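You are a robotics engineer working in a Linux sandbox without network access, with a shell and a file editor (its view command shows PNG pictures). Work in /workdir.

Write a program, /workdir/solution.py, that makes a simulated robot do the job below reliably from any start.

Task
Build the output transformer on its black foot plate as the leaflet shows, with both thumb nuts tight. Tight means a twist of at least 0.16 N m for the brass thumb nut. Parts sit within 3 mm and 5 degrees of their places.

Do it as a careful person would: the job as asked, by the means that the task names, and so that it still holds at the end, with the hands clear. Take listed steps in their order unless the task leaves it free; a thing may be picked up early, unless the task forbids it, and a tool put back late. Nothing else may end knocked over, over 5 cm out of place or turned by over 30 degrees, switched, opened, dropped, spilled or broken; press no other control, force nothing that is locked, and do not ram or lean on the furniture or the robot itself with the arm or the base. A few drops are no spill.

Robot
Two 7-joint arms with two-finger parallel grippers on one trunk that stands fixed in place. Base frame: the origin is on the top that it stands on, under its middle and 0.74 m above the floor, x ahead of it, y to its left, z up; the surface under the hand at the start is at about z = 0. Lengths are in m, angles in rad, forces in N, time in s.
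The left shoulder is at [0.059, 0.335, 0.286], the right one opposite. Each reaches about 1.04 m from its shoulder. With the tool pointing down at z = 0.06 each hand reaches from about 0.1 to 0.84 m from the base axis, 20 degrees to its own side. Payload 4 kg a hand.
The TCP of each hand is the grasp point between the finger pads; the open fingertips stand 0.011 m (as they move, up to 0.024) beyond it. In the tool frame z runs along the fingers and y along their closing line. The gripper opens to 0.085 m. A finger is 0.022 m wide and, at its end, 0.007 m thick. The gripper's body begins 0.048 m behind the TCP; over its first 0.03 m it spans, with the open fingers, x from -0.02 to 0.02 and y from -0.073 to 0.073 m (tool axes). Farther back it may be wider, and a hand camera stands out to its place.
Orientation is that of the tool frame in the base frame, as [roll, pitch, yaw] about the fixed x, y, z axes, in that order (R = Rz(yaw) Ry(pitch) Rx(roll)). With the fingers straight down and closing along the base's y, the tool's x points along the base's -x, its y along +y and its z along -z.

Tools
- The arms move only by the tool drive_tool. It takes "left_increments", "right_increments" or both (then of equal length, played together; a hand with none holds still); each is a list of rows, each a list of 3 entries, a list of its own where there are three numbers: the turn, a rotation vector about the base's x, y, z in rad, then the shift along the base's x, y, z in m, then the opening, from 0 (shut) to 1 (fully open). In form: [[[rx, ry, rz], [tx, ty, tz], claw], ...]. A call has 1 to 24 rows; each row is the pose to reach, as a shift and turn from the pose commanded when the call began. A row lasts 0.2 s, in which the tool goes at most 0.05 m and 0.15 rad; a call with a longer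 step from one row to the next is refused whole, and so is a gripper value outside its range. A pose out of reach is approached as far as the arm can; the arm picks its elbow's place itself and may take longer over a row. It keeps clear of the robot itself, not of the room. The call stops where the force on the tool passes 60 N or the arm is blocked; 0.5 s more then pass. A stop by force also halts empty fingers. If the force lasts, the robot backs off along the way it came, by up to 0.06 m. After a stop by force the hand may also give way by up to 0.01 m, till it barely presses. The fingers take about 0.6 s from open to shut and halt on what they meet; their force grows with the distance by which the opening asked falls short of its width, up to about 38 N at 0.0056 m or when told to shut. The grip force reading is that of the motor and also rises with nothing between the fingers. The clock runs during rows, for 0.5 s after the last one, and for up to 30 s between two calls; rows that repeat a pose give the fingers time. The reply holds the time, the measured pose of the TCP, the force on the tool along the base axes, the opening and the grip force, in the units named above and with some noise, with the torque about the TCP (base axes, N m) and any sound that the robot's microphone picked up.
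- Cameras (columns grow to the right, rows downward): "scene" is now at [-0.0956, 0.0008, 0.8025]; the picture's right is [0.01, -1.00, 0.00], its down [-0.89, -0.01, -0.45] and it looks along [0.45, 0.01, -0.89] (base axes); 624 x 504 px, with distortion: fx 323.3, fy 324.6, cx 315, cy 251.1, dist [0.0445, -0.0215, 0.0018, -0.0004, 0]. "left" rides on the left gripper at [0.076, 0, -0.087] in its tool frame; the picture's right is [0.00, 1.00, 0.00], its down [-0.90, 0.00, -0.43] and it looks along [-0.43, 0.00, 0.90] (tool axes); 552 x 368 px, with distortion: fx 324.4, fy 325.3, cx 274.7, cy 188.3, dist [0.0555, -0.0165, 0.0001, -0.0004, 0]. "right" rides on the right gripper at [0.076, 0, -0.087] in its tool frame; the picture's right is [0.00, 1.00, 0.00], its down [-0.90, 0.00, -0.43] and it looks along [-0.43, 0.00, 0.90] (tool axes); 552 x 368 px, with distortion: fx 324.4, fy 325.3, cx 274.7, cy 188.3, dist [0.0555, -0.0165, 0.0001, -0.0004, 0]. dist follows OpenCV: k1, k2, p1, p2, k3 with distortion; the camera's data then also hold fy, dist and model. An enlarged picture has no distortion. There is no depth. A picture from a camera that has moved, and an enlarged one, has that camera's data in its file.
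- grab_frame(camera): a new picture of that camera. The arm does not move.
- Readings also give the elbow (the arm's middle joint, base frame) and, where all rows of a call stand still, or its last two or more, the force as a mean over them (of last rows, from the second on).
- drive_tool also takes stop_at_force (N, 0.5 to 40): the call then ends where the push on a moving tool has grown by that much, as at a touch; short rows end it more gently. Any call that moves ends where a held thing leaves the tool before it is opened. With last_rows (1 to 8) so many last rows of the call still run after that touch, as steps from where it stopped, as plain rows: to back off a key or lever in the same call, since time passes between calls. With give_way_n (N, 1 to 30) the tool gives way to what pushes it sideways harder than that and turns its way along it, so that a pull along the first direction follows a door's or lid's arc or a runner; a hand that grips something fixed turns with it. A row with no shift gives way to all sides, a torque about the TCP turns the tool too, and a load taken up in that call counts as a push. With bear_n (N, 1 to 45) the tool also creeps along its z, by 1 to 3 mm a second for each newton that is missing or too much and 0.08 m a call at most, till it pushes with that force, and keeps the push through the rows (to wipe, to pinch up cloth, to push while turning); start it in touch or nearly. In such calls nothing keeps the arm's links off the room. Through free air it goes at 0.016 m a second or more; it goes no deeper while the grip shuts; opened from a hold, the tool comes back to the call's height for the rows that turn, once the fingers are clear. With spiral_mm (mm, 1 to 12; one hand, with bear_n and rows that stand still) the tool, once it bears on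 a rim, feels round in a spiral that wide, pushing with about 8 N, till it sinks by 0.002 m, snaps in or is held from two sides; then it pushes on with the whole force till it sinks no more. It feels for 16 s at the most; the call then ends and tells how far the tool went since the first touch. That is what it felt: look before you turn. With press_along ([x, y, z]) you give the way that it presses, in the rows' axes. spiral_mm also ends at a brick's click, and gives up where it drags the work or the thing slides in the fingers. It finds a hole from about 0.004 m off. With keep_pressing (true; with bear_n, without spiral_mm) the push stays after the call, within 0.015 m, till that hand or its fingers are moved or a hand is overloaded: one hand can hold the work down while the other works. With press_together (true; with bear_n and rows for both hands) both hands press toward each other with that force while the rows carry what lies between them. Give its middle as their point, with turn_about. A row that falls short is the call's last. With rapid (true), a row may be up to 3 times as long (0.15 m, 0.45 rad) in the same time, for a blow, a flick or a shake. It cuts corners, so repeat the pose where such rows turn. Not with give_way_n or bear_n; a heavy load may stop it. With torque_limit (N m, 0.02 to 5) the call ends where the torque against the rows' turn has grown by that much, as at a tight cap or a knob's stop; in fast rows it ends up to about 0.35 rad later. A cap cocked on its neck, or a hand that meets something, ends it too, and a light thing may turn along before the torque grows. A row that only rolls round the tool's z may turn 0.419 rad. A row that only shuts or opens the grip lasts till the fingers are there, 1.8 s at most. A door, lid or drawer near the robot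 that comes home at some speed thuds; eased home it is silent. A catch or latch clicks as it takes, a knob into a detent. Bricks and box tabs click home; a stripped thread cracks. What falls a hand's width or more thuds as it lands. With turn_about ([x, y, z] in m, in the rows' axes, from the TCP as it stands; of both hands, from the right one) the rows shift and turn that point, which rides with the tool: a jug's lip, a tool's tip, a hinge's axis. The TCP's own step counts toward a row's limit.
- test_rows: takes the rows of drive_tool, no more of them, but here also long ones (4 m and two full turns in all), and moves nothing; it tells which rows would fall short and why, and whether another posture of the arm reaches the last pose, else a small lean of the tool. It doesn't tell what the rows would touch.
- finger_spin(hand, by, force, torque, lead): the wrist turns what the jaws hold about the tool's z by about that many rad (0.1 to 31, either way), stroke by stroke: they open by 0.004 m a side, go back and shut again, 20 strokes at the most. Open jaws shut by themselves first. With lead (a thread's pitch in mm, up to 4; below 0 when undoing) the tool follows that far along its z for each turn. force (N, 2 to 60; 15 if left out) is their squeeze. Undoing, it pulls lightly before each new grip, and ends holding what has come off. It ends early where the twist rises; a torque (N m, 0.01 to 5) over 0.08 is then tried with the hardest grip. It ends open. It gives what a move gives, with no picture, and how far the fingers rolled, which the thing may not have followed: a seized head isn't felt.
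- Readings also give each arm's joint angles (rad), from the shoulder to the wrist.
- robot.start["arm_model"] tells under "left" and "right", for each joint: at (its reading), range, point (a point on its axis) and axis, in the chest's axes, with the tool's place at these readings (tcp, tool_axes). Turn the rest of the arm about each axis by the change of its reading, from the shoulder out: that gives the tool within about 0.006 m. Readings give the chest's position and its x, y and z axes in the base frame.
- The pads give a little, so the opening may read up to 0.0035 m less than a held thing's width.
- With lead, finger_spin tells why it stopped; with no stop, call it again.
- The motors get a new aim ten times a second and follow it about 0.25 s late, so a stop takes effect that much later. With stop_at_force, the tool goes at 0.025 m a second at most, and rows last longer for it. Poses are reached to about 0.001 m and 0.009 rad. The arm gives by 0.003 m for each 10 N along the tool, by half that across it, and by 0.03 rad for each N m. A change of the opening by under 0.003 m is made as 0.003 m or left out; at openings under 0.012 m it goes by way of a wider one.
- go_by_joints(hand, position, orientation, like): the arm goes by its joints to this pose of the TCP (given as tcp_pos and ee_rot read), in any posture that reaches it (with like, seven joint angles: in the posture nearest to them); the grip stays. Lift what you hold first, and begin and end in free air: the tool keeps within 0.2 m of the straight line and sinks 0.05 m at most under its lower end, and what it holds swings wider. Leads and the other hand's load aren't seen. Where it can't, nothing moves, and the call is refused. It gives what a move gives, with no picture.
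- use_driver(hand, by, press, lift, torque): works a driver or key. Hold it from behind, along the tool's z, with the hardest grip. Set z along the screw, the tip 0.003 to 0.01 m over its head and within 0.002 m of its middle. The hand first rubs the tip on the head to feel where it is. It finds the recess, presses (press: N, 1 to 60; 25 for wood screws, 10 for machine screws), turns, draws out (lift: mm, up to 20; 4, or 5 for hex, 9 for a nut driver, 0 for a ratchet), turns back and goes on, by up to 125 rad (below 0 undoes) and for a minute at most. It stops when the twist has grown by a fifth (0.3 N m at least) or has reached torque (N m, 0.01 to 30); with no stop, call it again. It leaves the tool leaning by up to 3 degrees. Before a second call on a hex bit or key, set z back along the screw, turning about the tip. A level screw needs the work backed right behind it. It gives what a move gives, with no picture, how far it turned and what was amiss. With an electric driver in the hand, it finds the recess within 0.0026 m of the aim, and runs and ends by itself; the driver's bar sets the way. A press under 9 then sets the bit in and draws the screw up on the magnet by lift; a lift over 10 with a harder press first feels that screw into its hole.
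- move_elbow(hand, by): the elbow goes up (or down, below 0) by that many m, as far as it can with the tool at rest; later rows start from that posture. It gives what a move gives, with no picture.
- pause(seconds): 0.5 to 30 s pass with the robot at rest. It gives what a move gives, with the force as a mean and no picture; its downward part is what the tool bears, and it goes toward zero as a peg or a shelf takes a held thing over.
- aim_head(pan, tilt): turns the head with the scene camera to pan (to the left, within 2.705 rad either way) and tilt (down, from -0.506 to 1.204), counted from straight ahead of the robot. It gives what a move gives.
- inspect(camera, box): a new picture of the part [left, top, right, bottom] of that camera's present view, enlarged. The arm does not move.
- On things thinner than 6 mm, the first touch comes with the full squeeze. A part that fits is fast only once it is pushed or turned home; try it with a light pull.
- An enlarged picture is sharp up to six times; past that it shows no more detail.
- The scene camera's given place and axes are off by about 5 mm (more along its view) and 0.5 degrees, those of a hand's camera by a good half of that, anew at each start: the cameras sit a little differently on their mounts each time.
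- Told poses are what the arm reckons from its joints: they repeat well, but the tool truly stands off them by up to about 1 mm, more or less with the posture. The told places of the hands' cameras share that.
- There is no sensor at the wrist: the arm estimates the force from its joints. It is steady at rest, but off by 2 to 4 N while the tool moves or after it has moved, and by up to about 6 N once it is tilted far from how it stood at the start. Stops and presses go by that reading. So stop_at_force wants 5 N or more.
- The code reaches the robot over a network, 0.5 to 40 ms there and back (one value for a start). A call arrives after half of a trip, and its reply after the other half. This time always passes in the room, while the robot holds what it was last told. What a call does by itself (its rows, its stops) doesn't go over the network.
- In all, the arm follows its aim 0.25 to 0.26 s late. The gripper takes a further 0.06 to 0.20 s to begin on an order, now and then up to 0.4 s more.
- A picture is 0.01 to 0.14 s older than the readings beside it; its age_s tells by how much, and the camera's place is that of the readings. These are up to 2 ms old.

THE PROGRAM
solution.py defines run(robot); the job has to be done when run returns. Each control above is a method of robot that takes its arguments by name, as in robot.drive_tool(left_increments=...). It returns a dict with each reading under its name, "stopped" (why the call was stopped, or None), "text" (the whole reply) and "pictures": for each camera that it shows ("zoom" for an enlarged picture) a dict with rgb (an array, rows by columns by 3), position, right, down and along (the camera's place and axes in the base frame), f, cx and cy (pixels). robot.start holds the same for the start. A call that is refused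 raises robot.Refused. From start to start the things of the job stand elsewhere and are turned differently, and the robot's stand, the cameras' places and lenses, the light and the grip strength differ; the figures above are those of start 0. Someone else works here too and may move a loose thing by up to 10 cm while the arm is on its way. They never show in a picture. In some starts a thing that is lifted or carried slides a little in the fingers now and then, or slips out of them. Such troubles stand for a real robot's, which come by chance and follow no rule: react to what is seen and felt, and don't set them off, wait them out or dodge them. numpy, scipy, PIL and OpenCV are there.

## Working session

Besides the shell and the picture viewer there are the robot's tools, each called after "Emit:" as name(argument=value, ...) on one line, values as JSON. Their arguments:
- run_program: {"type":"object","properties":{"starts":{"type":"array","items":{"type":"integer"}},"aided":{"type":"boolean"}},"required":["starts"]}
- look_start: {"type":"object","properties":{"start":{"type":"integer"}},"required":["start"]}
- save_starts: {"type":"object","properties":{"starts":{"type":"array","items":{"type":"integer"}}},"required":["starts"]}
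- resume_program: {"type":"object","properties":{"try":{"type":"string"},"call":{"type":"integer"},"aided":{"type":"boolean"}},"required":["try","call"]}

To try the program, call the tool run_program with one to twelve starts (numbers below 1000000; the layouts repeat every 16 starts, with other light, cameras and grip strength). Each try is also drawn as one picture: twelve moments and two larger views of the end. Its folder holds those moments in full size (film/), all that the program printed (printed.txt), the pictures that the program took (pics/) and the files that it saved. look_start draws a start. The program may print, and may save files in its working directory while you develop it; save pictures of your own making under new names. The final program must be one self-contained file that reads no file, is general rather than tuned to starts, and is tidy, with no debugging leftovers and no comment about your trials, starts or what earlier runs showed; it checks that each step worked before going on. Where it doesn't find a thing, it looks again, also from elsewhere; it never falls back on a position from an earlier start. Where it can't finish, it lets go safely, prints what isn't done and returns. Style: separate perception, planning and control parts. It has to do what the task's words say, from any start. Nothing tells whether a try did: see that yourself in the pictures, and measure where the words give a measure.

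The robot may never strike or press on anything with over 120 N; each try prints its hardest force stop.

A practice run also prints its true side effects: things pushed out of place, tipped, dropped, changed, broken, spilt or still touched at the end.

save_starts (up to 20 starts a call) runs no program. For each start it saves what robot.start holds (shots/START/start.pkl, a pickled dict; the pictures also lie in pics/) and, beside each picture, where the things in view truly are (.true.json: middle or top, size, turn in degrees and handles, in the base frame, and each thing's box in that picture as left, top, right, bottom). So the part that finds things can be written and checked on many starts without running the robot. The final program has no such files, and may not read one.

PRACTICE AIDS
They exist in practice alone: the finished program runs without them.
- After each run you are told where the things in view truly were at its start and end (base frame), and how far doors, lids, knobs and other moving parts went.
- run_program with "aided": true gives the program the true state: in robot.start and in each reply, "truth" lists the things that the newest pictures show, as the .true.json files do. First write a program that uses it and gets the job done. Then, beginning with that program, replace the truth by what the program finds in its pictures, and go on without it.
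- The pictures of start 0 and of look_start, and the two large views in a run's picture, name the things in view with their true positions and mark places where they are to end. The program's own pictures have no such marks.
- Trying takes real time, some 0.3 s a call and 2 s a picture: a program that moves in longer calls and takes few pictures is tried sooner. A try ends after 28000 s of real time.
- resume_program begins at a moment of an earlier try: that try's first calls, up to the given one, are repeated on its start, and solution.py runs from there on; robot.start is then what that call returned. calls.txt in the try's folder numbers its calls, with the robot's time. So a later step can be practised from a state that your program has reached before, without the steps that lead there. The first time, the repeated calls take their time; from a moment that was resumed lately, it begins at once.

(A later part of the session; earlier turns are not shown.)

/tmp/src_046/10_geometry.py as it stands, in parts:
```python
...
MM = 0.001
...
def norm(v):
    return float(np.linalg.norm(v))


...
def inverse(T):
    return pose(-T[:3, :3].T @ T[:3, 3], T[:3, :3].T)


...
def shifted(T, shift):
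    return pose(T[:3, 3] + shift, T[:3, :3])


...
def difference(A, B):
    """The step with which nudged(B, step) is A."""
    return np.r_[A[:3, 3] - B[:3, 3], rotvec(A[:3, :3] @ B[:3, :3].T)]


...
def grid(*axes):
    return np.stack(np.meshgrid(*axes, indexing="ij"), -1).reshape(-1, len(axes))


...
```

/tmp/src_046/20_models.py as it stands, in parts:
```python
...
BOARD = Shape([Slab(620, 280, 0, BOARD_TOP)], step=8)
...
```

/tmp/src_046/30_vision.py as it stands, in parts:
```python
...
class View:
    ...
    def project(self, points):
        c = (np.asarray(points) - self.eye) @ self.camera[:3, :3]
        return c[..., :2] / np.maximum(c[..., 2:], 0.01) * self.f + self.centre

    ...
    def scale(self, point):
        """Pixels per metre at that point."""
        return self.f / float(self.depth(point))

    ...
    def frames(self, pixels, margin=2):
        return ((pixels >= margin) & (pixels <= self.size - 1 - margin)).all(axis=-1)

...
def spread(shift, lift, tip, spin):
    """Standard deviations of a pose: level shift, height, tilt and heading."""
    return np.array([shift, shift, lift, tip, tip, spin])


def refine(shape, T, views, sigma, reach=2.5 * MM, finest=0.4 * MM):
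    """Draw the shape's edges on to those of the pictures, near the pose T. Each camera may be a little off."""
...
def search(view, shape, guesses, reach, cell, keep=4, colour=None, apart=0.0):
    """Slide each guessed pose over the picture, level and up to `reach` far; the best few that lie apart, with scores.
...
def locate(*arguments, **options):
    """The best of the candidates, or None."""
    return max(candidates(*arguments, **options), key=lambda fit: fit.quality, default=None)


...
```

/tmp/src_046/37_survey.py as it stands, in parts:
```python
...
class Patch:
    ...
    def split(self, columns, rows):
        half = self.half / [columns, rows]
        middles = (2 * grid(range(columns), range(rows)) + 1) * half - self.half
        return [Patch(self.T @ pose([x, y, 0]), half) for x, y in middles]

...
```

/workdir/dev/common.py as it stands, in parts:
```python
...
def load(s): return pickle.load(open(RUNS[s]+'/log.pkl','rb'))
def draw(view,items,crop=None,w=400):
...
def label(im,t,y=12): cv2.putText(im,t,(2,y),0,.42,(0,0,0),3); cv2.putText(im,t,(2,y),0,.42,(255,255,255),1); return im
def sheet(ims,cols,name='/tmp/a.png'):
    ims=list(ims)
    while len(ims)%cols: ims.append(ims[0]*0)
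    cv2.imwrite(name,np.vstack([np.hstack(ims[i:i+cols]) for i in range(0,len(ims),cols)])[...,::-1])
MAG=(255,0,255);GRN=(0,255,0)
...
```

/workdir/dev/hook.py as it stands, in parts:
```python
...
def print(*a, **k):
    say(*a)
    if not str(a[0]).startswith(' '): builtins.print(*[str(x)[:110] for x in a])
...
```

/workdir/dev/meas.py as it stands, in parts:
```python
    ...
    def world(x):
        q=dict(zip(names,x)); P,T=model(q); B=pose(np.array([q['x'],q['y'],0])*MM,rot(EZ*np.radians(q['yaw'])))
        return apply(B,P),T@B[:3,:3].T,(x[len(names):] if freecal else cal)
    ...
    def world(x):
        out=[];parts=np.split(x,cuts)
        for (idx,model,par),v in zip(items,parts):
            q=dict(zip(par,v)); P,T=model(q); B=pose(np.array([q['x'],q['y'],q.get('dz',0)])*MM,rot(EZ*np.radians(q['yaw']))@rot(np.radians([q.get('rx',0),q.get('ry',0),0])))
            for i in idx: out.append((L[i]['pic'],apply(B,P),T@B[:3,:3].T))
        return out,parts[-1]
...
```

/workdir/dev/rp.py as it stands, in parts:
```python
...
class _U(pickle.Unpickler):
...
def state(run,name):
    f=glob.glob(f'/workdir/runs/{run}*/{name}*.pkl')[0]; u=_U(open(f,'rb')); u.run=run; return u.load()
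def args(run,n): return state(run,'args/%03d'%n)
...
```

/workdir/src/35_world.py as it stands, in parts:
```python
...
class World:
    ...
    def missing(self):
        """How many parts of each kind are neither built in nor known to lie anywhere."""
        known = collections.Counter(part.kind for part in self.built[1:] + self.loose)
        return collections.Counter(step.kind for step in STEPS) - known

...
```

View /tmp/a.png

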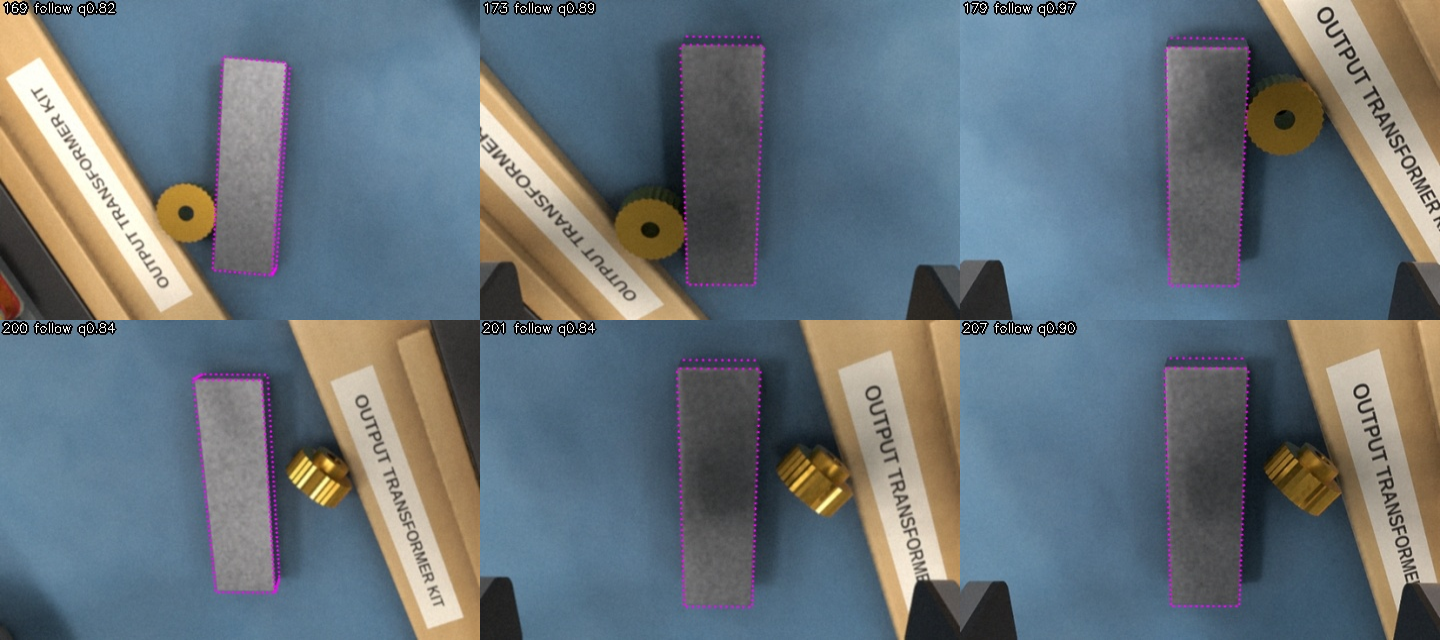

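```bash
cd /workdir && awk '$1>100 && $1<330' runs/046_start65/log.txt | grep -v "drive_tool\|find_in_hand\|find_known" | cut -c1-260 | head -70; cat > /tmp/t1.py <<'E'
exec(open('/workdir/dev/rp.py').read())
for s in ('state_7_408','state_7_523'):
    b=state('046_start65',s)
    print([(p.kind.name,(p.T[:3,3]*1e3).round(),p.doubtful) for p in b.world.loose], b.world.missing())
E
python /tmp/t1.py
```

```text
 102.2    follow #42 q0.99 m1.10 at [ 245.65 -159.45   17.  ] moved [ 0.33  4.61  0.   -0.82  1.01 -0.  ] 1.3s
 104.0    follow #43 q0.98 m1.09 at [ 245.62 -159.33   17.  ] moved [-0.04  0.12  0.    1.18 -0.86  0.  ] 1.0s
 104.0    follow #44 q0.98 m1.09 at [ 245.63 -159.39   17.  ] moved [ 0.02 -0.06  0.   -0.46  0.25 -0.  ] 2.0s
 104.0    pick_out (1, 0.82) 9 16.1s [('washer', [279.0, -271.0, 19.0], 0)] missing []
 113.7    follow #45 q0.86 m1.02 at [ 275.76 -266.36   23.66] moved [-3.1   4.28  4.6  -1.46  0.35 -3.4 ] 0.5s
 115.2    follow #46 q0.93 m1.11 at [ 275.62 -266.31   23.66] moved [-0.14  0.05  0.   -0.37  0.18  0.03] 0.1s
 115.2    follow #47 q0.87 m1.04 at [ 275.72 -266.32   23.66] moved [ 0.09 -0.01  0.    0.78 -0.1   0.16] 0.2s
 115.2 STEP 0 core 56
 115.2    plan core 1 ('right', 'cost 0.18', 'tilt 3', 'yaw 143', 'open 36', array([ 0.  , -0.  , 20.12])) 0.3s
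 122.4    follow #48 q0.95 m1.05 at [249.66 181.27  37.  ] moved [  1.94   5.25  -1.52 -31.74  46.92 -14.39] 0.7s
 122.4    plan core 1 ('right', 'cost 0.06', 'tilt 0', 'yaw 142', 'open 36', array([ 0.  ,  0.  , 20.12])) 0.1s
 123.7    follow #49 q0.97 m1.07 at [249.44 181.24  37.  ] moved [-0.22 -0.03  0.    0.63  0.58  0.12] 0.5s
 123.7    follow #50 q0.95 m1.06 at [249.56 181.26  37.  ] moved [ 0.12  0.01  0.   -0.09 -0.33 -0.11] 1.2s
 137.2 DROP core 0.6
 138.0 !! SETBACK 
 138.7 STEP 0 core 74
 142.0    refine #52 q0.82 at [362.72  -7.07   0.53] moved [  2.29  -2.44   0.76  29.53 -38.44  15.55] 0.2s
 142.0    forgot [('thumb nut', [212.0, 63.0, 11.0])]
 142.0    pick_out (0, 0.88) 9 24.7s [] missing ['core', 'thumb nut']
 142.0    pick_out (1, 0.82) 9 42.3s [('thumb nut', [284.0, -124.0, 30.0], 0), ('core', [186.0, 85.0, 21.0], 89)] missing []
 142.0    plan core 1 None 0.0s
 142.0    plan core 40 ('left', 'cost 5.05', 'tilt 32', 'yaw -33', 'open 68', array([-0.  ,  0.  , 15.74])) 3.2s
 177.0    follow #56 q0.91 m1.01 at [186.37  85.15  20.66] moved [ 0.19  0.65 -0.82 -4.43 11.61 -0.2 ] 0.3s
 177.0    plan core 1 None 0.0s
 177.0    plan core 40 ('left', 'cost 4.97', 'tilt 33', 'yaw -33', 'open 68', array([ 0.  , -0.  , 15.74])) 0.8s
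 179.0    follow #57 q0.98 m1.09 at [186.36  84.95  20.46] moved [-0.02 -0.2  -0.21  0.54 -0.43 -0.78] 0.4s
 179.0    follow #58 q0.94 m1.05 at [186.35  85.06  20.53] moved [-0.    0.11  0.07 -0.24  0.19  0.34] 0.4s
 186.4    plan core 40 ('left', 'cost 4.67', 'tilt 52', 'yaw -90', 'open 36', array([ 0.  ,  0.  , 20.12])) 0.4s
 205.1 STEP 0 core 104
 205.1    plan core 1 None 0.0s
 205.1    plan core 40 ('left', 'cost 4.83', 'tilt 52', 'yaw -90', 'open 36', array([ 0.  ,  0.  , 20.12])) 0.5s
 214.4    follow #60 q0.93 m1.04 at [171.09  99.47  42.  ] moved [ 1.09 -0.53  0.    1.79  0.36 -1.25] 0.2s
 214.4    plan core 1 None 0.0s
 214.4    plan core 40 ('left', 'cost 4.65', 'tilt 53', 'yaw -90', 'open 36', array([ 0.  , -0.  , 20.12])) 0.4s
 216.4    follow #61 q0.91 m1.01 at [171.3  100.04  42.  ] moved [ 0.2   0.58 -0.   -1.56  1.78  0.86] 0.3s
 216.4    follow #62 q0.92 m1.02 at [171.16  99.83  42.  ] moved [-0.13 -0.21 -0.    1.08 -0.85 -0.72] 0.4s
 224.1    plan core 1 ('left', 'cost 0.10', 'tilt 0', 'yaw -135', 'open 36', array([ 0.  ,  0.  , 20.12])) 0.1s
 244.3 STEP 0 core 123
 244.3    plan core 1 ('left', 'cost 0.13', 'tilt 0', 'yaw -135', 'open 36', array([ 0.  ,  0.  , 20.12])) 0.1s
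 249.8    follow #64 q0.91 m1.01 at [ 131.16 -130.15   28.  ] moved [ 1.16 -0.15 -0.    1.7  -0.33 -3.65] 0.6s
 249.8    plan core 1 ('left', 'cost 0.05', 'tilt 0', 'yaw -135', 'open 36', array([-0.  ,  0.  , 20.12])) 0.3s
 251.2    follow #65 q0.91 m1.01 at [ 131.02 -129.89   28.  ] moved [-0.14  0.26 -0.   -1.29  0.7  -0.23] 0.2s
 251.2    follow #66 q0.91 m1.01 at [ 131.09 -130.     28.  ] moved [ 0.07 -0.11 -0.    0.77 -0.34  0.1 ] 0.5s
 270.5    aim [ 0.18 -0.11  0.05 -0.27 -1.2   5.47]
 280.3 STEP 1 washer 157
 280.3    plan washer 1 ('left', 'cost 0.15', 'tilt 0', 'yaw -90', 'open 60', array([-0. ,  0. , 16.3])) 0.8s
 284.9    follow #76 q0.87 m1.03 at [ 275.29 -266.6    23.66] moved [-0.43 -0.28  0.   -0.42 -0.18  2.29] 0.3s
 284.9    plan washer 1 ('left', 'cost 0.09', 'tilt 0', 'yaw -90', 'open 60', array([ 0. ,  0. , 16.3])) 1.2s
 286.9    follow #77 q0.88 m1.05 at [ 275.04 -266.27   23.66] moved [-0.25  0.34 -0.   -0.94 -0.29  2.94] 0.3s
 286.9    follow #78 q0.88 m1.05 at [ 275.16 -266.45   23.66] moved [ 0.12 -0.19  0.    0.02  0.08 -1.15] 0.6s
 300.0 DROP washer 0.0
 300.8 !! SETBACK 
 301.5 STEP 1 washer 174
 308.1    refine #80 q0.96 at [360.92  -5.09   0.47] moved [ 0.49 -0.47  0.7   3.33 -9.01  0.91] 0.5s
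 308.1    forgot []
 308.1    pick_out (0, 0.88) 9 2.3s [('washer', [276.0, -266.0, 24.0], 0)] missing []
 308.1    pick_out (1, 0.82) 9 0.1s [] missing []
 308.1    plan washer 1 ('left', 'cost 0.19', 'tilt 0', 'yaw -87', 'open 60', array([-0. ,  0. , 16.3])) 0.5s
 320.4    follow #84 q0.87 m1.04 at [ 275.34 -265.29   23.66] moved [-0.28  0.95  0.    1.16  0.3  -0.02] 0.4s
 320.4    plan washer 1 ('left', 'cost 0.09', 'tilt 0', 'yaw -87', 'open 60', array([ 0. ,  0. , 16.3])) 0.2s
 322.0    follow #85 q0.86 m1.03 at [ 275.33 -265.31   23.66] moved [-0.01 -0.02  0.   -1.37 -0.11  0.02] 0.8s
 322.0    follow #86 q0.87 m1.03 at [ 275.32 -265.32   23.66] moved [-0.01 -0.01  0.    0.24 -0.   -0.11] 0.9s
[('terminal board', array([438., -97.,  29.]), False), ('thumb nut', array([ 292., -130.,   16.]), False), ('core bar', array([102., 189.,   9.]), False), ('clamp', array([435.,  83.,  34.]), False), ('spacer', array([ 313., -360.,    8.]), False), ('spacer', array([ 246., -159.,   17.]), False), ('thumb nut', array([ 284., -124.,   30.]), False)] Counter()
[('terminal board', array([438., -97.,  29.]), False), ('thumb nut', array([ 292., -130.,   16.]), False), ('clamp', array([435.,  83.,  34.]), False), ('spacer', array([ 313., -360.,    8.]), False), ('spacer', array([ 246., -159.,   17.]), False), ('thumb nut', array([ 284., -124.,   30.]), False), ('core bar', array([178.,  25.,   7.]), True)] Counter()
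```

```bash
cd /workdir && awk '$1<70' runs/046_start65/log.txt | cut -c1-200 | head -50; for d in runs/04[0-6]_*; do echo -n "$(basename $d) "; grep -B1 "forgot" $d/log.txt | grep refine | sed 's/.*refine #[0-9]* \(q[0-9.]*\).*moved/\1/' | head -2 | tr -s ' ' | tr '\n' ' '; echo; done
```

```text
   2.9      [2] drive_tool r  [ 414.4 -297.4  380. ] F [0.5, 0.1, -0.8] w 0.0852 [-0.92  0.49 -1.61  1.49  0.5   1.66  2.49] 
  12.0    locate #0 q0.80 at [376.44   4.9  -12.66] moved [-33.56 354.9  -12.66 -10.86 -21.16 292.86] 0.5s
  13.7    refine #1 q0.71 at [370.25  -2.45   1.25] moved [-6.19 -7.35  1.25 -1.91 16.78  5.6 ] 0.1s
  13.7    locate #2 q0.45 at [503.61 646.92   6.35] moved [ -48.23 -106.73    3.35   -1.69    1.77   -1.8 ] 0.1s
  13.7    locate #3 q0.99 at [502.96 608.28   7.  ] moved [-47.81   4.62   4.    -5.35 -13.85  -4.92] 0.1s
  13.7    locate #4 q0.60 at [503.09 453.6    5.7 ] moved [-46.59  -0.07   2.7   -3.76   5.97  -2.53] 0.1s
  13.7    locate #5 q0.56 at [547.99 203.63   6.11] moved [  -0.61 -100.04    3.11  -12.15   -4.28  -20.93] 0.1s
  13.7    locate #6 q0.83 at [544.35  47.52   7.05] moved [  -3.17 -106.16    4.05    1.92    2.9    -8.55] 0.0s
  13.7    locate #7 q1.00 at [545.14  39.39   6.32] moved [ -1.29  35.72   3.32  -0.11   4.99 -10.76] 0.0s
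  13.7    locate #8 q0.61 at [542.73 -69.15   6.72] moved [-2.63 77.17  3.72  1.44  1.86 -8.66] 0.0s
  13.7    locate #9 q0.90 at [312.02   4.08   1.29] moved [ -4.42  -1.26   1.29   1.94 -20.37   1.02] 0.2s
  17.8    locate #10 q0.64 at [294.92  -5.58   1.93] moved [-17.1   -9.66   1.93   1.3   -1.99  -1.59] 0.3s
  20.2    locate #11 q0.91 at [298.39  -9.57   2.52] moved [-13.63 -13.65   2.52   1.52   0.32   0.28] 0.9s
  25.8    locate #12 q0.60 at [304.09 -12.8    3.85] moved [ -7.93 -16.88   3.85  23.68  13.21  -2.97] 0.3s
  30.1    locate #13 q0.81 at [306.77  -4.48   1.67] moved [-5.25 -8.56  1.67 -2.62 -1.43 -0.37] 0.4s
  32.7    locate #14 q0.73 at [304.34   0.22   0.2 ] moved [-7.68 -3.86  0.2  -0.9  -4.97  1.33] 0.6s
  32.7    refine #15 q0.64 at [301.05  -5.02  -0.46] moved [ 0.12  0.02  0.46 -0.97 -1.18 -0.65] 0.1s
  32.7    refine #16 q0.91 at [301.12  -4.95  -1.28] moved [ 0.19  0.09 -0.36  0.48  0.09  1.79] 0.1s
  32.7    refine #17 q0.76 at [300.69  -5.12  -0.86] moved [-0.24 -0.07  0.05 -3.67  3.21  1.59] 0.1s
  32.7    refine #18 q0.81 at [300.96  -4.98  -1.38] moved [ 0.03  0.07 -0.46 -1.22 -0.91  0.9 ] 0.1s
  32.7    refine #19 q0.72 at [300.67  -4.93  -1.58] moved [-0.26  0.11 -0.67  0.61 -2.74  2.01] 0.1s
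  49.7    locate #20 q0.87 at [300.43  -4.13  -2.57] moved [-0.57  0.88 -2.15 -0.04  1.04 -5.24] 0.2s
  51.6    locate #21 q0.84 at [300.69  -4.1   -2.09] moved [-0.31  0.91 -1.68  1.77 -0.98 -6.11] 0.4s
  56.5    locate #22 q0.83 at [299.44  -3.91  -2.54] moved [-1.57  1.1  -2.13  0.77 -1.05 -5.43] 0.3s
  60.8    locate #23 q0.90 at [299.3   -3.73  -2.06] moved [-1.7   1.28 -1.65  3.9   1.17 -5.78] 0.8s
  63.5    locate #24 q0.73 at [299.84  -4.38  -2.59] moved [-1.16  0.64 -2.18  2.92 -0.78 -7.03] 0.7s
  63.5    refine #25 q0.87 at [299.88  -4.17  -0.34] moved [ 0.02  0.04 -0.23  0.48  1.15  0.56] 0.2s
  63.5    refine #26 q0.84 at [299.8   -4.33   0.06] moved [-0.06 -0.12  0.17  0.83 -0.26 -0.1 ] 0.2s
  63.5    refine #27 q0.83 at [299.69  -4.16  -0.4 ] moved [-0.17  0.05 -0.29  0.01  0.59  0.55] 0.2s
  63.5    refine #28 q0.90 at [299.73  -4.16   0.21] moved [-0.13  0.04  0.32  1.93  0.75  0.22] 0.2s
  63.5    refine #29 q0.73 at [300.15  -4.13  -0.38] moved [ 0.29  0.07 -0.27  0.52 -2.02 -1.24] 0.1s
  67.5    refine #30 q0.54 at [370.19   5.76  -1.06] moved [  9.76  10.38  -0.83  -9.64  36.35 -13.25] 0.0s
  67.5    locate #31 q0.82 at [489.16 615.98  14.01] moved [ -41.43 -129.36   10.94   -1.58    3.08   -8.46] 0.1s
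  67.5    locate #32 q0.89 at [487.92 604.    15.06] moved [-42.63   8.66  12.04   7.81 -18.56   7.48] 0.1s
  67.5    locate #33 q0.58 at [494.31 449.78  10.32] moved [-36.21   4.44   7.35  17.83   1.41  31.84] 0.1s
  67.5    locate #34 q0.42 at [552.63 213.61   5.21] moved [ 22.14 -81.73   2.29 -28.09  -2.8  -71.7 ] 0.1s
  67.5    locate #35 q1.00 at [534.72  31.32  13.34] moved [   4.26 -114.02   10.47    8.78  -14.74   -5.27] 0.1s
  67.5    locate #36 q1.00 at [534.7   31.31  13.35] moved [  4.27  35.97  10.53   8.86 -14.8   -5.17] 0.2s
  67.5    locate #37 q0.61 at [535.81 -82.63  11.09] moved [ 5.41 72.03  8.31  9.99 -1.21 -1.87] 0.1s
  67.5    refine #38 q0.49 at [360.96  -3.71  -1.02] moved [  0.54   0.91  -0.79 -21.64  -8.84 -10.44] 0.4s
  67.5    forgot []
  67.5    pick_out (0, 0.88) 9 106.6s [('red coil', [348.0, 352.0, 8.0], 5), ('red coil', [473.0, 212.0, 27.0], 3), ('yellow coil', [354.0, 149.0, 17.0], 5), ('terminal board', [438.0, -97.0, 29.0], 3
040_start32 q0.91 [ 0.53 -1.53 -1.99 1.28 3.39 -0.04] 0.7s 
040_start33 q0.94 [ 0.12 -1.22 -1.21 0. 0.87 -1.45] 1.0s 
040_start34 q0.94 [-0.58 -1.1 -0.7 0.94 1.34 0.17] 1.1s q0.95 [ 0.03 -0.02 -0.02 0.32 -0.28 0.17] 0.6s 
040_start35 q0.92 [ 0.5 -1.18 -1.56 2.22 2.32 0.97] 1.1s 
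040_start36 q0.67 [-1.38 -1. 0.17 -3.61 1.04 -3.57] 1.0s q0.92 [-1.21 0.1 0.5 -1.7 -8.21 -1.54] 0.2s 
040_start37 q0.67 [-0.34 -0.86 -1.21 -2.19 -1.82 -2.22] 1.5s q0.68 [-0.14 -0.22 -0.15 2.73 -5.69 1.75] 0.2s 
040_start38 q0.60 [ 0.9 -1.29 -1.61 -3.87 13.96 -2.13] 1.5s q0.65 [ 0.13 -0.4 -0.13 6.5 -4.58 3.48] 0.2s 
040_start39 q0.66 [ 0.76 -0.83 -1.18 -2.69 14.44 -2.56] 1.3s 
041_start40 q0.80 [-0.35 -1.69 -0.75 -1.38 1.11 -2.36] 1.6s q0.89 [-0.52 0.05 0.21 -1.11 -2.04 -1.5 ] 0.2s 
041_start41 q0.76 [-0.21 -1.59 -1.92 -0.18 2.07 -0.6 ] 1.3s q0.78 [-0.01 -0.05 -0.05 0.24 -0.08 0.2 ] 0.2s 
041_start42 q0.80 [-0.32 -1.22 -1.48 1.11 -2.44 0.21] 1.3s q0.85 [ 0.01 -0.02 -0.02 0.02 -0.09 0.04] 0.7s 
041_start43 q0.95 [-0.41 -1.09 -1.86 -1.78 -2.44 -0.68] 0.2s 
041_start44 q0.81 [ 0.28 -0.9 -0.85 -4.85 15.18 -2.21] 0.7s 
041_start45 q0.93 [-0.86 -1.25 -1.26 -0.17 -5.5 -0.36] 0.9s 
041_start46 q0.87 [-0.89 -0.8 -0.81 -2.61 -2.73 -1.68] 1.9s 
041_start47 q0.85 [-0.76 -1.25 -1.45 -0. -1.11 0.05] 1.6s q0.82 [-0.17 0.02 0.04 -0.28 -0.93 -0.44] 0.6s 
041_start48 q0.88 [-0.85 -1.54 -1.2 2.8 -3.59 1.29] 1.0s q0.96 [ 0.13 0.02 -0.08 -0.29 -2.78 0.05] 0.4s 
041_start49 q0.71 [-0.81 -1.31 -0.53 -0.23 1.45 -0.66] 1.2s 
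041_start52 q0.88 [ 0.12 -0.96 -1.27 0.22 1.42 0.07] 1.2s q0.95 [ 0.02 0.02 -0.07 0.07 -0.28 0.04] 0.9s 
041_start55 q0.68 [ 0.71 -0.79 -1.03 -6.38 17.19 -5.12] 1.7s 
042_start44 q0.82 [ 0.47 -0.93 -1.14 -3.55 14.79 -1.79] 1.0s q0.77 [-0.19 0.1 0.62 -3.93 3.78 -2.47] 0.9s 
042_start45 q0.94 [-0.47 -1.1 -1.4 -1.68 -0.28 -0.6 ] 1.0s q0.95 [ 0. -0.04 -0.04 0.21 0.45 0.03] 0.5s 
042_start50 q0.69 [-0.26 -1.78 -1.17 3.22 4.74 2.06] 0.4s q0.66 [-0.3 0.07 0.2 -0.03 -0.32 -0.19] 0.9s 
042_start51 q0.93 [-0.16 -1.35 -1.16 1.41 1.7 0.47] 0.7s q0.93 [ 0.02 -0.01 -0.03 -0. -0.05 -0.01] 0.8s 
042_start53 q0.92 [-0.71 -1.83 -1.37 3.22 -1.02 0.48] 0.4s q0.92 [ 0.04 0. -0.01 0.19 -0.14 0.03] 0.3s 
042_start54 q0.61 [ 0.07 -1.34 -1.1 0.9 4.76 1.64] 0.9s q0.61 [-0.06 -0.01 0.07 0.12 -0. 0.16] 0.4s 
042_start56 q0.82 [ 0.45 -1.4 -1.49 -1.2 7.66 -2.04] 0.8s q0.82 [ 0.01 0.05 0.1 -0.51 0.59 -0.39] 0.2s 
042_start57 q0.67 [-0.26 -1.27 -1.31 -5.46 6.3 -3.87] 1.0s q0.66 [ 0.06 0.01 -0.18 0.64 -0.48 0.48] 0.8s 
043_start44 q0.80 [-0.71 -0.3 0.03 -0.34 0.19 -2.61] 0.2s q0.82 [ 0.09 -0.04 -0.16 0.93 -0.67 0.55] 0.2s 
044_start54 q0.69 [-0.37 -0.23 0.21 2.38 -0.13 2.21] 0.2s 
045_start54 q0.69 [-0.27 -0.11 0.18 1.58 0.11 1.34] 0.2s q0.69 [-0.03 -0.06 -0.01 0.59 -0.01 0.59] 0.2s 
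046_start58 q0.77 [ 0.85 -1.37 -2.02 -0.87 11.62 -1.22] 0.7s q0.76 [-0.17 0.05 0.47 -1.73 1.77 -1.11] 0.3s 
046_start59 q0.96 [-0.13 -1.27 -1.26 0.39 1.58 -0.2 ] 0.7s q1.00 [-0.03 0.05 0.11 -0.02 -0.36 0.12] 0.2s 
046_start60 q0.79 [-0.23 -0.91 -0.98 -1.34 -0.57 -1.7 ] 0.9s q0.79 [ 0.19 -1.64 0.09 -0.52 0.25 0.58] 0.4s 
046_start61 q0.88 [-1.01 -1.17 -0.9 -0.57 -0.68 -0.74] 0.4s q0.96 [-0.14 0.09 -0.12 -0.41 -3.05 -0.52] 0.3s 
046_start62 q0.67 [-0.23 -0.98 -1.08 -1.05 -1.67 -0.43] 0.9s q0.66 [-0.05 -0.07 0.09 0.69 0.69 0.6 ] 0.4s 
046_start63 q0.95 [-0.22 -1.4 -1.26 1.89 1.22 0.65] 0.7s q0.95 [ 0.02 -0.02 0. -0.03 -0.06 -0.14] 0.4s 
046_start64 q0.93 [-0.91 -1.39 -1.25 2.97 -6.8 1.37] 0.2s q0.94 [ 0.04 -0.07 -0.02 0.4 -0.12 0.36] 0.4s 
046_start65 q0.49 [ 0.54 0.91 -0.79 -21.64 -8.84 -10.44] 0.4s q0.82 [ 2.29 -2.44 0.76 29.53 -38.44 15.55] 0.2s 
```

```bash
cd /workdir && cat > /tmp/t1.py <<'E'
exec(open('/workdir/dev/rp.py').read())
ims=[]
for n in (0,1,30):
    name,a,k,r=args('046_start65',n)
    v=a[2][0]
    im=draw(v,[(BOARD,r.T,MAG)],crop=1.15,w=800); ims.append(label(im,'%d q%.2f'%(n,r.quality)))
name,a,k,r=args('046_start65',30); v=a[2][0]; v.camera=v.told
ims.append(label(draw(v,[(BOARD,a[1],GRN)],crop=1.15,w=800),'told camera, true board'))
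sheet(ims,2)
E
python /tmp/t1.py
```

```text
(no output)
```

View /tmp/a.png

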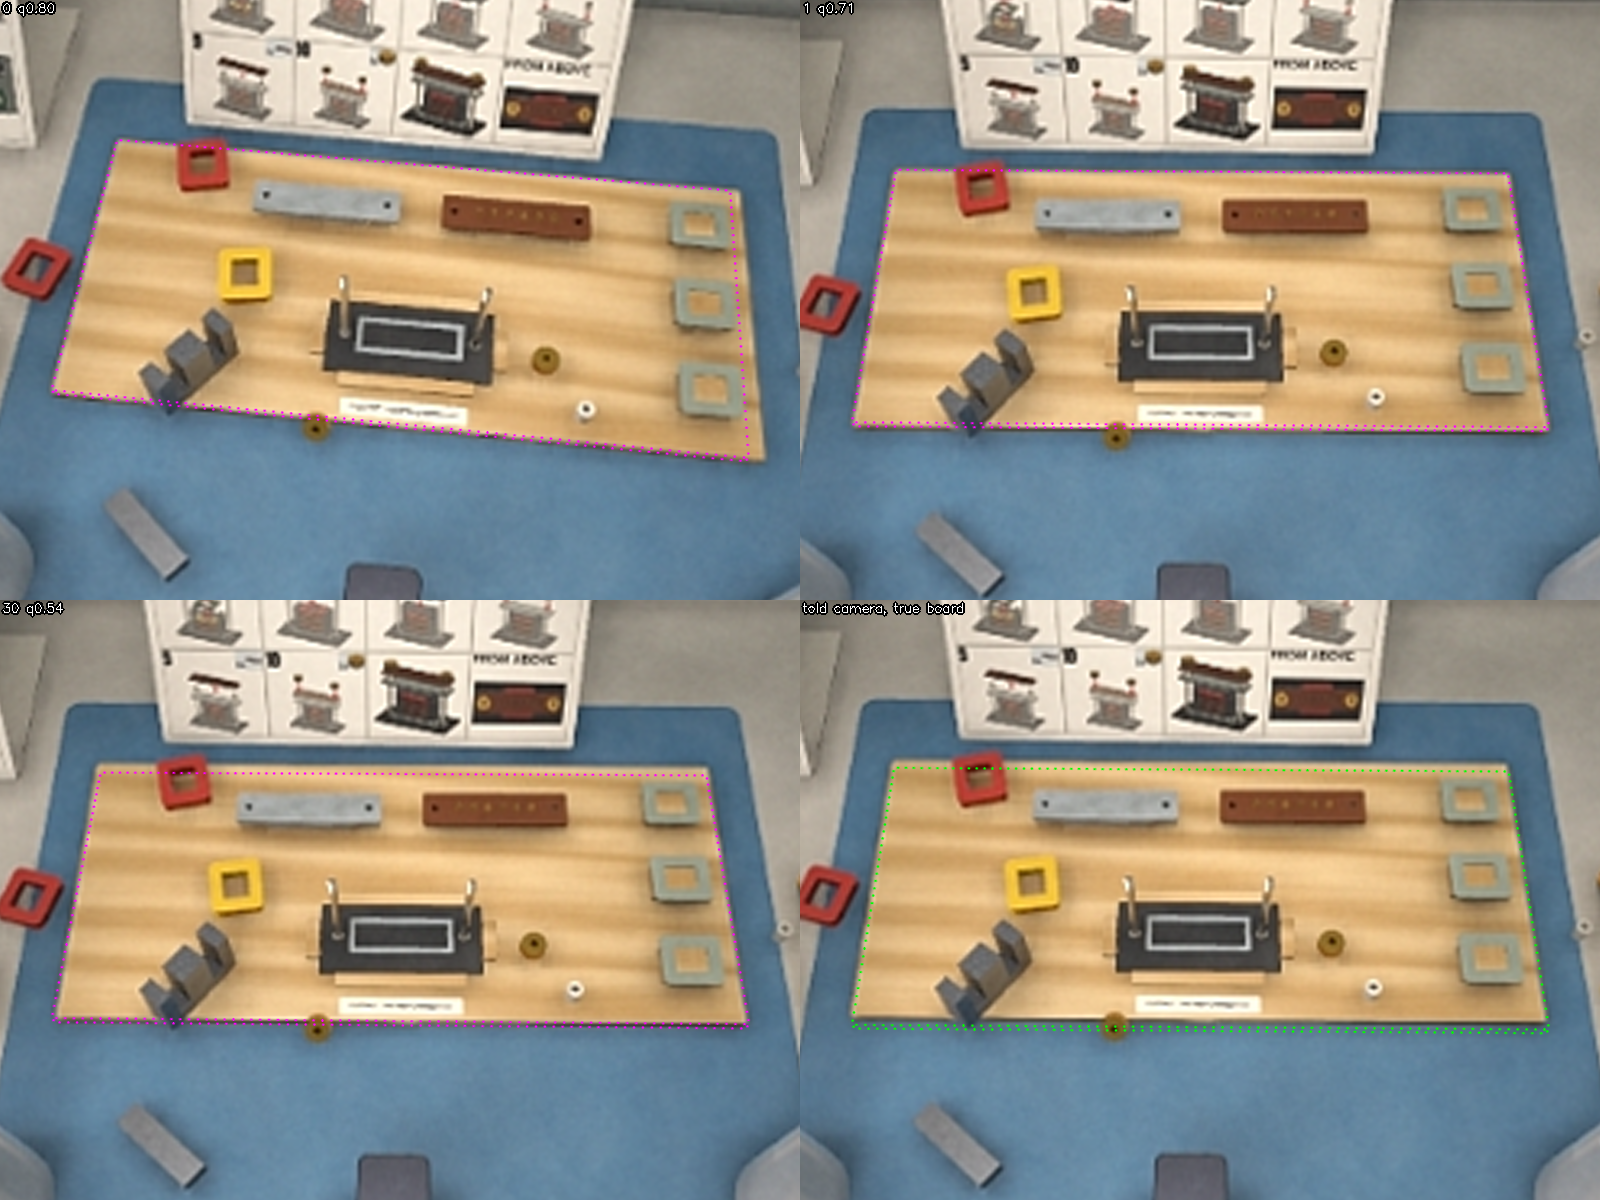

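```bash
cd /workdir && for d in runs/04[0-26]_*; do awk '$1<40' $d/log.txt | grep "locate" | awk -v d=$(basename $d) 'NR==1{q0=$4} {l[NR]=$0} END{m=0; for(i=10;i<=NR&&i<=15;i++){s=l[i]; sub(/.*moved \[ */,"",s); split(s,a," "); r=sqrt(a[1]^2+a[2]^2); if(r>m)m=r}; printf "%s %s %.0f; ", substr(d,1,3) substr(d,10), q0, m}'; done; echo
cat > /tmp/t1.py <<'E'
exec(open('/workdir/dev/rp.py').read())
import re
HEAD=spread(0.012,0.008,0.006,0.01)
def aligned(views,board,finest,sig=HEAD,d=0.008,reach=None):
    fits=[refine(BOARD,shifted(board,s),views,sig,reach or 4*finest,finest) for s in grid((0,-d,d),(0,-d,d),[0])]
    return max(fits,key=lambda f:f.quality),fits
for d in sorted(glob.glob('/workdir/runs/04[0-26]_*')):
    L=open(d+'/log.txt').read().split('\n')
    k=[i for i,l in enumerate(L) if 'forgot' in l]
    if not k: continue
    n=int(re.search(r'#(\d+)',L[k[0]-1])[1])
    n0=[int(re.search(r'#(\d+)',l)[1]) for l in L[:k[0]-1] if ' refine ' in l][-1]
    out=[os.path.basename(d)[:3]+os.path.basename(d)[9:]]
    for m,finest in ((n0,3*MM),(n,1.2*MM)):
        name,a,kw,r=_U(open(d+'/args/%03d.pkl'%m,'rb')).load()
        views=a[2]; board=a[1]
        old=views[0].told@inverse(views[0].camera)@r.T
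        for v in views: v.camera=v.told
        t=time.time(); f,fits=aligned(views,board,finest)
        out.append('old q%.2f %s new q%.2f %s %.1fs'%(r.quality,(difference(old,board)*1e3).round().astype(int),f.quality,(difference(f.T,board)*1e3).round().astype(int),time.time()-t))
    print(' | '.join(out))
E
timeout 570 python /tmp/t1.py | tr -s ' '
```

```text
04032 q0.91 9; 04033 q0.81 9; 04034 q0.72 9; 04035 q0.74 3; 04036 q0.69 540; 04037 q0.75 16; 04038 q0.81 11; 04039 q0.76 16; 04140 q0.84 5; 04141 q0.91 5; 04142 q0.80 14; 04143 q0.81 4; 04144 q0.80 9; 04145 q0.88 7; 04146 q0.75 7; 04147 q0.91 8; 04148 q0.88 10; 04149 q0.88 14; 04152 q0.68 11; 04155 q0.78 6; 04244 q0.80 5; 04245 q0.87 6; 04250 q0.89 18; 04251 q0.86 8; 04253 q0.79 6; 04254 q0.81 13; 04256 q0.75 19; 04257 q0.88 10; 04658 q0.78 11; 04659 q0.75 10; 04660 q0.72 16; 04661 q0.79 11; 04662 q0.74 16; 04663 q0.77 11; 04664 q0.90 11; 04665 q0.80 20; 
04032 | old q0.88 [ 7 2 7 0 -1 -5] new q0.89 [ 7 2 6 1 0 -4] 0.1s | old q0.91 [ 7 1 5 1 2 -5] new q0.84 [ 6 0 5 2 -4 -4] 0.5s
04033 | old q0.71 [ 2 5 5 2 -5 2] new q0.80 [5 5 4 1 7 1] 0.1s | old q0.94 [ 3 3 3 2 -4 1] new q0.87 [ 0 3 5 2 -12 1] 0.5s
04034 | old q0.72 [ 1 -6 -3 -5 1 -4] new q0.75 [ 4 -7 -4 -3 12 -4] 0.1s | old q0.94 [ 1 -7 -4 -4 2 -4] new q0.94 [ 1 -7 -4 -4 2 -4] 0.5s
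04035 | old q0.70 [ 2 0 0 -1 1 -2] new q0.72 [ 6 0 -1 4 12 1] 0.1s | old q0.92 [ 3 -1 -1 1 3 -1] new q0.92 [ 3 -1 -1 1 3 -1] 0.5s
04036 | old q0.76 [ 0 6 8 14 11 0] new q0.85 [-1 7 9 7 6 -4] 0.1s | old q0.67 [-1 5 8 11 12 -3] new q0.87 [-3 5 9 9 4 -5] 0.5s
04037 | old q0.73 [ -8 -11 4 -4 29 -6] new q0.84 [ -8 -11 3 -1 12 -5] 0.1s | old q0.67 [ -8 -12 2 -6 27 -8] new q0.87 [ -5 -7 -7 -7 -11 -9] 0.5s
04038 | old q0.82 [12 2 -4 -1 2 -4] new q0.82 [12 2 -4 0 0 -3] 0.1s | old q0.60 [13 1 -5 -5 16 -6] new q0.86 [11 1 -5 -2 -3 -4] 0.5s
04039 | old q0.81 [-7 -6 -1 1 11 2] new q0.75 [-7 -6 -2 1 5 2] 0.1s | old q0.66 [-6 -7 -2 -2 25 -1] new q0.66 [-9 -7 -2 -1 8 0] 0.5s
04140 | old q0.80 [ 2 5 -6 6 1 8] new q0.80 [ 2 6 -5 1 2 6] 0.1s | old q0.80 [ 2 4 -6 5 2 6] new q0.86 [ 2 4 -6 4 1 4] 0.5s
04141 | old q0.72 [ 0 -1 2 -2 0 -4] new q0.92 [ 1 -2 1 1 3 -4] 0.1s | old q0.76 [-1 -3 0 -2 2 -5] new q0.78 [ 5 -5 -9 2 -18 -3] 0.5s
04142 | old q0.76 [11 5 9 3 -4 -4] new q0.80 [11 5 9 2 -1 -4] 0.1s | old q0.80 [10 3 7 4 -7 -4] new q0.52 [ 6 4 5 -20 33 -13] 0.5s
04143 | old q0.79 [ 3 1 -9 0 10 12] new q0.79 [ 3 1 -10 -1 6 10] 0.1s | old q0.95 [ 3 0 -11 -2 8 11] new q0.82 [ 3 0 -11 -2 11 10] 0.5s
04144 | old q0.80 [-1 6 5 8 2 2] new q0.79 [-1 6 6 3 2 -1] 0.1s | old q0.81 [ 0 5 4 3 17 0] new q0.63 [-2 5 5 4 1 0] 0.5s
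04145 | old q0.86 [ 1 6 10 7 -5 2] new q0.87 [ 1 6 10 3 -3 0] 0.1s | old q0.93 [ 0 4 9 7 -10 2] new q0.76 [ 8 -4 -10 13 -12 3] 0.4s
04146 | old q0.75 [ 2 -4 -11 0 3 -3] new q0.85 [ 3 -4 -12 0 4 -3] 0.1s | old q0.87 [ 1 -5 -12 -2 0 -5] new q0.79 [-4 -7 -6 -2 -2 -5] 0.4s
04147 | old q0.88 [ 9 -1 -2 6 -2 -2] new q0.86 [ 8 -1 -1 2 -1 -5] 0.1s | old q0.85 [ 8 -3 -3 6 -3 -2] new q0.69 [ 9 -3 -3 7 2 0] 0.5s
04148 | old q0.77 [-4 -3 -1 -5 21 -1] new q0.85 [-5 -3 -1 -2 7 1] 0.1s | old q0.88 [-5 -4 -2 -2 17 0] new q0.93 [-7 -4 -1 -2 7 0] 0.5s
04149 | old q0.83 [ 9 -4 0 3 -1 -8] new q0.85 [ 9 -4 0 2 -1 -8] 0.1s | old q0.71 [ 8 -5 -1 3 0 -9] new q0.87 [ 7 -5 -1 2 -4 -10] 0.4s
04152 | old q0.69 [ -1 -7 -6 -10 -4 0] new q0.77 [ 1 -8 -8 -2 6 7] 0.1s | old q0.88 [ -1 -8 -8 -10 -2 0] new q0.69 [ -8 -7 2 -14 4 -2] 0.5s
04155 | old q0.76 [ 4 6 -3 14 3 4] new q0.79 [ 4 7 -2 5 4 -1] 0.1s | old q0.68 [ 5 5 -4 7 20 -1] new q0.67 [ 3 5 -4 10 1 1] 0.5s
04244 | old q0.81 [-1 6 5 9 1 2] new q0.80 [-1 6 5 4 1 -1] 0.1s | old q0.82 [ 0 5 4 5 16 0] new q0.60 [-2 5 5 4 1 -1] 0.5s
04245 | old q0.75 [ 0 5 10 8 -10 3] new q0.86 [ 1 6 9 3 -2 0] 0.1s | old q0.94 [ 0 4 8 7 -10 3] new q0.78 [ 7 -4 -8 18 -17 6] 0.5s
04250 | old q0.86 [-10 8 5 2 14 -8] new q0.86 [-11 8 4 2 5 -8] 0.1s | old q0.69 [-11 6 4 5 19 -6] new q0.66 [-6 1 -6 15 -8 1] 0.4s
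04251 | old q0.71 [ 2 -3 -4 -6 5 5] new q0.85 [ 5 -3 -6 0 8 10] 0.1s | old q0.93 [ 2 -4 -5 -5 7 5] new q0.93 [ 2 -4 -5 -5 7 5] 0.5s
04253 | old q0.76 [ 2 6 -14 0 7 3] new q0.90 [ 4 6 -15 -1 9 3] 0.1s | old q0.92 [ 2 4 -16 3 6 3] new q0.71 [-6 9 -4 -4 20 -1] 0.4s
04254 | old q0.87 [-10 0 2 -4 18 1] new q0.75 [-10 0 2 -1 6 1] 0.1s | old q0.61 [-10 -1 1 -3 22 2] new q0.61 [-10 -2 1 -2 22 3] 0.5s
04256 | old q0.85 [-10 -10 -2 1 21 -6] new q0.75 [-10 -10 -3 3 8 -3] 0.1s | old q0.82 [-10 -11 -4 0 29 -8] new q0.81 [ -9 -11 -4 1 28 -7] 0.5s
04257 | old q0.74 [-3 4 -3 2 20 1] new q0.87 [-5 4 -3 1 6 -1] 0.1s | old q0.67 [-4 3 -4 -3 27 -3] new q0.94 [-6 3 -4 0 7 -1] 0.5s
04658 | old q0.77 [2 2 2 4 3 3] new q0.78 [2 2 2 2 3 2] 0.1s | old q0.77 [ 3 1 0 3 15 2] new q0.77 [ 3 1 0 5 13 3] 0.5s
04659 | old q0.74 [ 4 8 -2 7 3 -3] new q0.88 [ 6 9 -3 4 11 -5] 0.1s | old q0.96 [ 4 7 -4 8 4 -3] new q0.90 [ 3 7 -3 9 1 -1] 0.5s
04660 | old q0.70 [-2 10 3 20 17 -8] new q0.82 [ -3 11 3 12 9 -11] 0.1s | old q0.79 [-3 9 2 18 17 -9] new q0.77 [-3 9 2 18 16 -9] 0.5s
04661 | old q0.79 [10 5 5 2 1 1] new q0.70 [ 9 5 5 1 -3 0] 0.1s | old q0.88 [9 4 4 1 0 0] new q0.92 [10 3 3 3 -6 1] 0.5s
04662 | old q0.74 [-6 -2 -5 -5 22 -7] new q0.75 [-7 -2 -5 -1 4 -3] 0.1s | old q0.67 [-6 -3 -6 -6 21 -7] new q0.78 [-8 -3 -5 -5 11 -6] 0.4s
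04663 | old q0.74 [-5 4 -1 3 8 5] new q0.74 [-5 4 -2 2 7 4] 0.1s | old q0.95 [-6 3 -3 5 9 6] new q0.95 [-6 3 -3 5 9 6] 0.5s
04664 | old q0.76 [-2 9 -5 -1 17 2] new q0.91 [-2 9 -5 0 5 3] 0.1s | old q0.93 [-2 7 -6 2 10 4] new q0.83 [-2 7 -5 4 -5 5] 0.5s
04665 | old q0.54 [ 4 3 1 -12 53 -8] new q0.77 [ 7 2 2 -2 -3 -2] 0.1s | old q0.49 [ 4 4 0 -34 44 -17] new q0.91 [ 7 1 1 -1 -3 -1] 0.5s
```

```bash
cd /workdir && cat > /tmp/t1.py <<'E'
exec(open('/workdir/dev/rp.py').read())
import re
def align(views,board,finest,tip=2):
    fits=[refine(BOARD,shifted(board,s*finest),views,spread(4,3,tip,3.3)*finest,4*finest,finest) for s in grid((0,-2.7,2.7),(0,-2.7,2.7),[0])]
    fit=max(fits,key=lambda f:f.quality)
    shift=board@inverse(fit.T)
    for v in views: v.camera=shift@v.camera
    return inverse(views[0].told)@views[0].camera,fit.quality
def err(views,parts):
    out=[]
    for kind,T in parts:
        vs=[v for v in views if v.frames(v.project(T[:3,3]),40)]
        if not vs: continue
        v=vs[0]
        f=locate(kind.shape,[T],[v],spread(.01,.01,.002,.002),0.012,1.5*MM,1,colour=kind.colour)
        if f is not None and f.quality>0.55: out.append(norm(v.project(f.T[:3,3])-v.project(T[:3,3]))/v.scale(T[:3,3])*1e3)
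    return np.array([np.median(out),np.percentile(out,85)])
A=[]
for d in sorted(glob.glob('/workdir/runs/04[0-26]_*')):
    L=open(d+'/log.txt').read().split('\n')
    k=[i for i,l in enumerate(L) if 'forgot' in l]
    if not k: continue
    ld=lambda m:_U(open(d+'/args/%03d.pkl'%m,'rb')).load()
    n=int(re.search(r'#(\d+)',L[k[0]-1])[1])
    n0=[int(re.search(r'#(\d+)',l)[1]) for l in L[:k[0]-1] if ' refine ' in l][-1]
    parts=[]
    for l in L:
        m=re.search(r'follow #(\d+) q([\d.]+) m([\d.]+)',l)
        if m and float(m[3])>.95:
            p=np.array(re.search(r'at \[(.*?)\]',l)[1].split(),float)*MM
            if all(norm(p-T[:3,3])>.02 for _,T in parts):
                name,a,kw,r=ld(int(m[1])); parts.append((a[0],r.T))
    _,a0,_,r0=ld(n0); _,a,_,r=ld(n); wide=a0[2]; views=a[2]; board=a[1]
    for v in views: v.camera=board@inverse(r.T)@v.camera
    e0=err(views,parts)
    wide[0].camera=wide[0].told
    c,q1=align(wide,board,3*MM)
    for v in views: v.camera=v.told@c
    e1=err(views,parts)
    c,q2=align(views,board,1.2*MM)
    e2=err(views,parts)
    A.append(np.r_[e0,e1,e2])
    print(os.path.basename(d)[:3]+os.path.basename(d)[9:],'old',e0.round(1),'wide',e1.round(1),'zoom',e2.round(1),'q %.2f %.2f'%(r.quality,q2))
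print(np.mean(A,0),np.max(A,0))
E
timeout 570 python /tmp/t1.py | tr -s ' '
```

```text
04032 old [1.7 2.1] wide [2.5 2.8] zoom [1.7 2. ] q 0.91 0.91
04033 old [1.5 1.8] wide [2.7 4.1] zoom [1.4 1.8] q 0.94 0.94
04034 old [0.8 1.2] wide [2.7 3.7] zoom [0.7 1.2] q 0.94 0.94
04035 old [0.8 1. ] wide [2.4 3.4] zoom [0.8 1. ] q 0.92 0.92
04036 old [1.6 2. ] wide [2. 2.9] zoom [0.9 1.2] q 0.67 0.87
04037 old [2.2 3.3] wide [1.9 2.5] zoom [0.6 0.9] q 0.67 0.93
04038 old [2.1 4.4] wide [1.7 2.9] zoom [1.1 2.1] q 0.60 0.85
04039 old [1.9 2.7] wide [1.7 2.1] zoom [1.9 2.5] q 0.66 0.71
04140 old [0.9 1.2] wide [2.1 2.3] zoom [1. 1.2] q 0.80 0.86
04141 old [0.7 1. ] wide [2.3 2.6] zoom [0.7 1. ] q 0.76 0.76
04142 old [0.8 1.1] wide [2.1 2.3] zoom [0.8 1.1] q 0.80 0.80
04143 old [1.4 2.5] wide [1.8 3.8] zoom [1.4 2.5] q 0.95 0.95
numpy/_core/fromnumeric.py:3860: RuntimeWarning: Mean of empty slice.
  return _methods._mean(a, axis=axis, dtype=dtype,
numpy/_core/_methods.py:144: RuntimeWarning: invalid value encountered in scalar divide
  ret = ret.dtype.type(ret / rcount)
Traceback (most recent call last):
  File "/tmp/t1.py", line 35, in <module>
    e0=err(views,parts)
  File "/tmp/t1.py", line 17, in err
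    return np.array([np.median(out),np.percentile(out,85)])
                                    ~~~~~~~~~~~~~^^^^^^^^
IndexError: index -1 is out of bounds for axis 0 with size 0
```

```bash
cd /workdir && sed -i 's/^    _,a0,_,r0=ld(n0)/    if len(parts)<4 or d.split("runs\/")[1]<"041_start45": continue\n&/' /tmp/t1.py && timeout 570 python /tmp/t1.py | tr -s ' '
```

```text
04146 old [1. 1.7] wide [2.2 2.7] zoom [1. 1.6] q 0.87 0.94
04147 old [0.7 1.1] wide [2.6 2.8] zoom [0.7 1. ] q 0.85 0.85
04148 old [1.6 2.1] wide [1.7 2.3] zoom [0.6 1.3] q 0.88 0.93
04149 old [1. 1.7] wide [2.6 2.9] zoom [1. 1.2] q 0.71 0.94
04152 old [1.5 2.1] wide [1.7 3.1] zoom [1.5 2.1] q 0.88 0.89
04244 old [1.6 2.4] wide [1.5 1.8] zoom [1.6 2.4] q 0.82 0.83
04245 old [1.4 1.7] wide [2.8 3.2] zoom [1.4 1.7] q 0.94 0.93
04250 old [1.5 2.4] wide [2. 2.3] zoom [0.5 0.7] q 0.69 0.94
04251 old [1.1 1.2] wide [2.8 3.5] zoom [1.1 1.1] q 0.93 0.93
04253 old [0.9 1.1] wide [2.9 3.5] zoom [0.9 1.1] q 0.92 0.92
04254 old [1.8 2.5] wide [1.7 2. ] zoom [0.9 1.1] q 0.61 0.85
04256 old [1.3 2.3] wide [1.5 1.9] zoom [1.3 2.1] q 0.82 0.81
04257 old [2.8 4. ] wide [2. 2.8] zoom [1.1 1.5] q 0.67 0.94
04658 old [2. 2.8] wide [2.3 2.7] zoom [1.9 2.7] q 0.77 0.77
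04659 old [0.8 1.6] wide [2.3 3.2] zoom [0.7 1.5] q 0.96 0.97
04660 old [2.4 3.3] wide [1.3 1.9] zoom [2.4 3.4] q 0.79 0.79
04661 old [1.2 1.5] wide [2. 2.7] zoom [1.2 1.5] q 0.88 0.94
04662 old [2.5 3.6] wide [1.5 2.3] zoom [1. 1.4] q 0.67 0.93
04663 old [0.8 1.2] wide [1.8 2.5] zoom [0.8 1.2] q 0.95 0.95
04664 old [1.9 2.7] wide [2.4 3.5] zoom [1.8 2.7] q 0.93 0.92
04665 old [4.6 7.5] wide [1.5 2. ] zoom [0.9 1.3] q 0.49 0.92
[1.64 2.41 2.06 2.64 1.15 1.64] [4.56 7.53 2.87 3.54 2.37 3.37]
```

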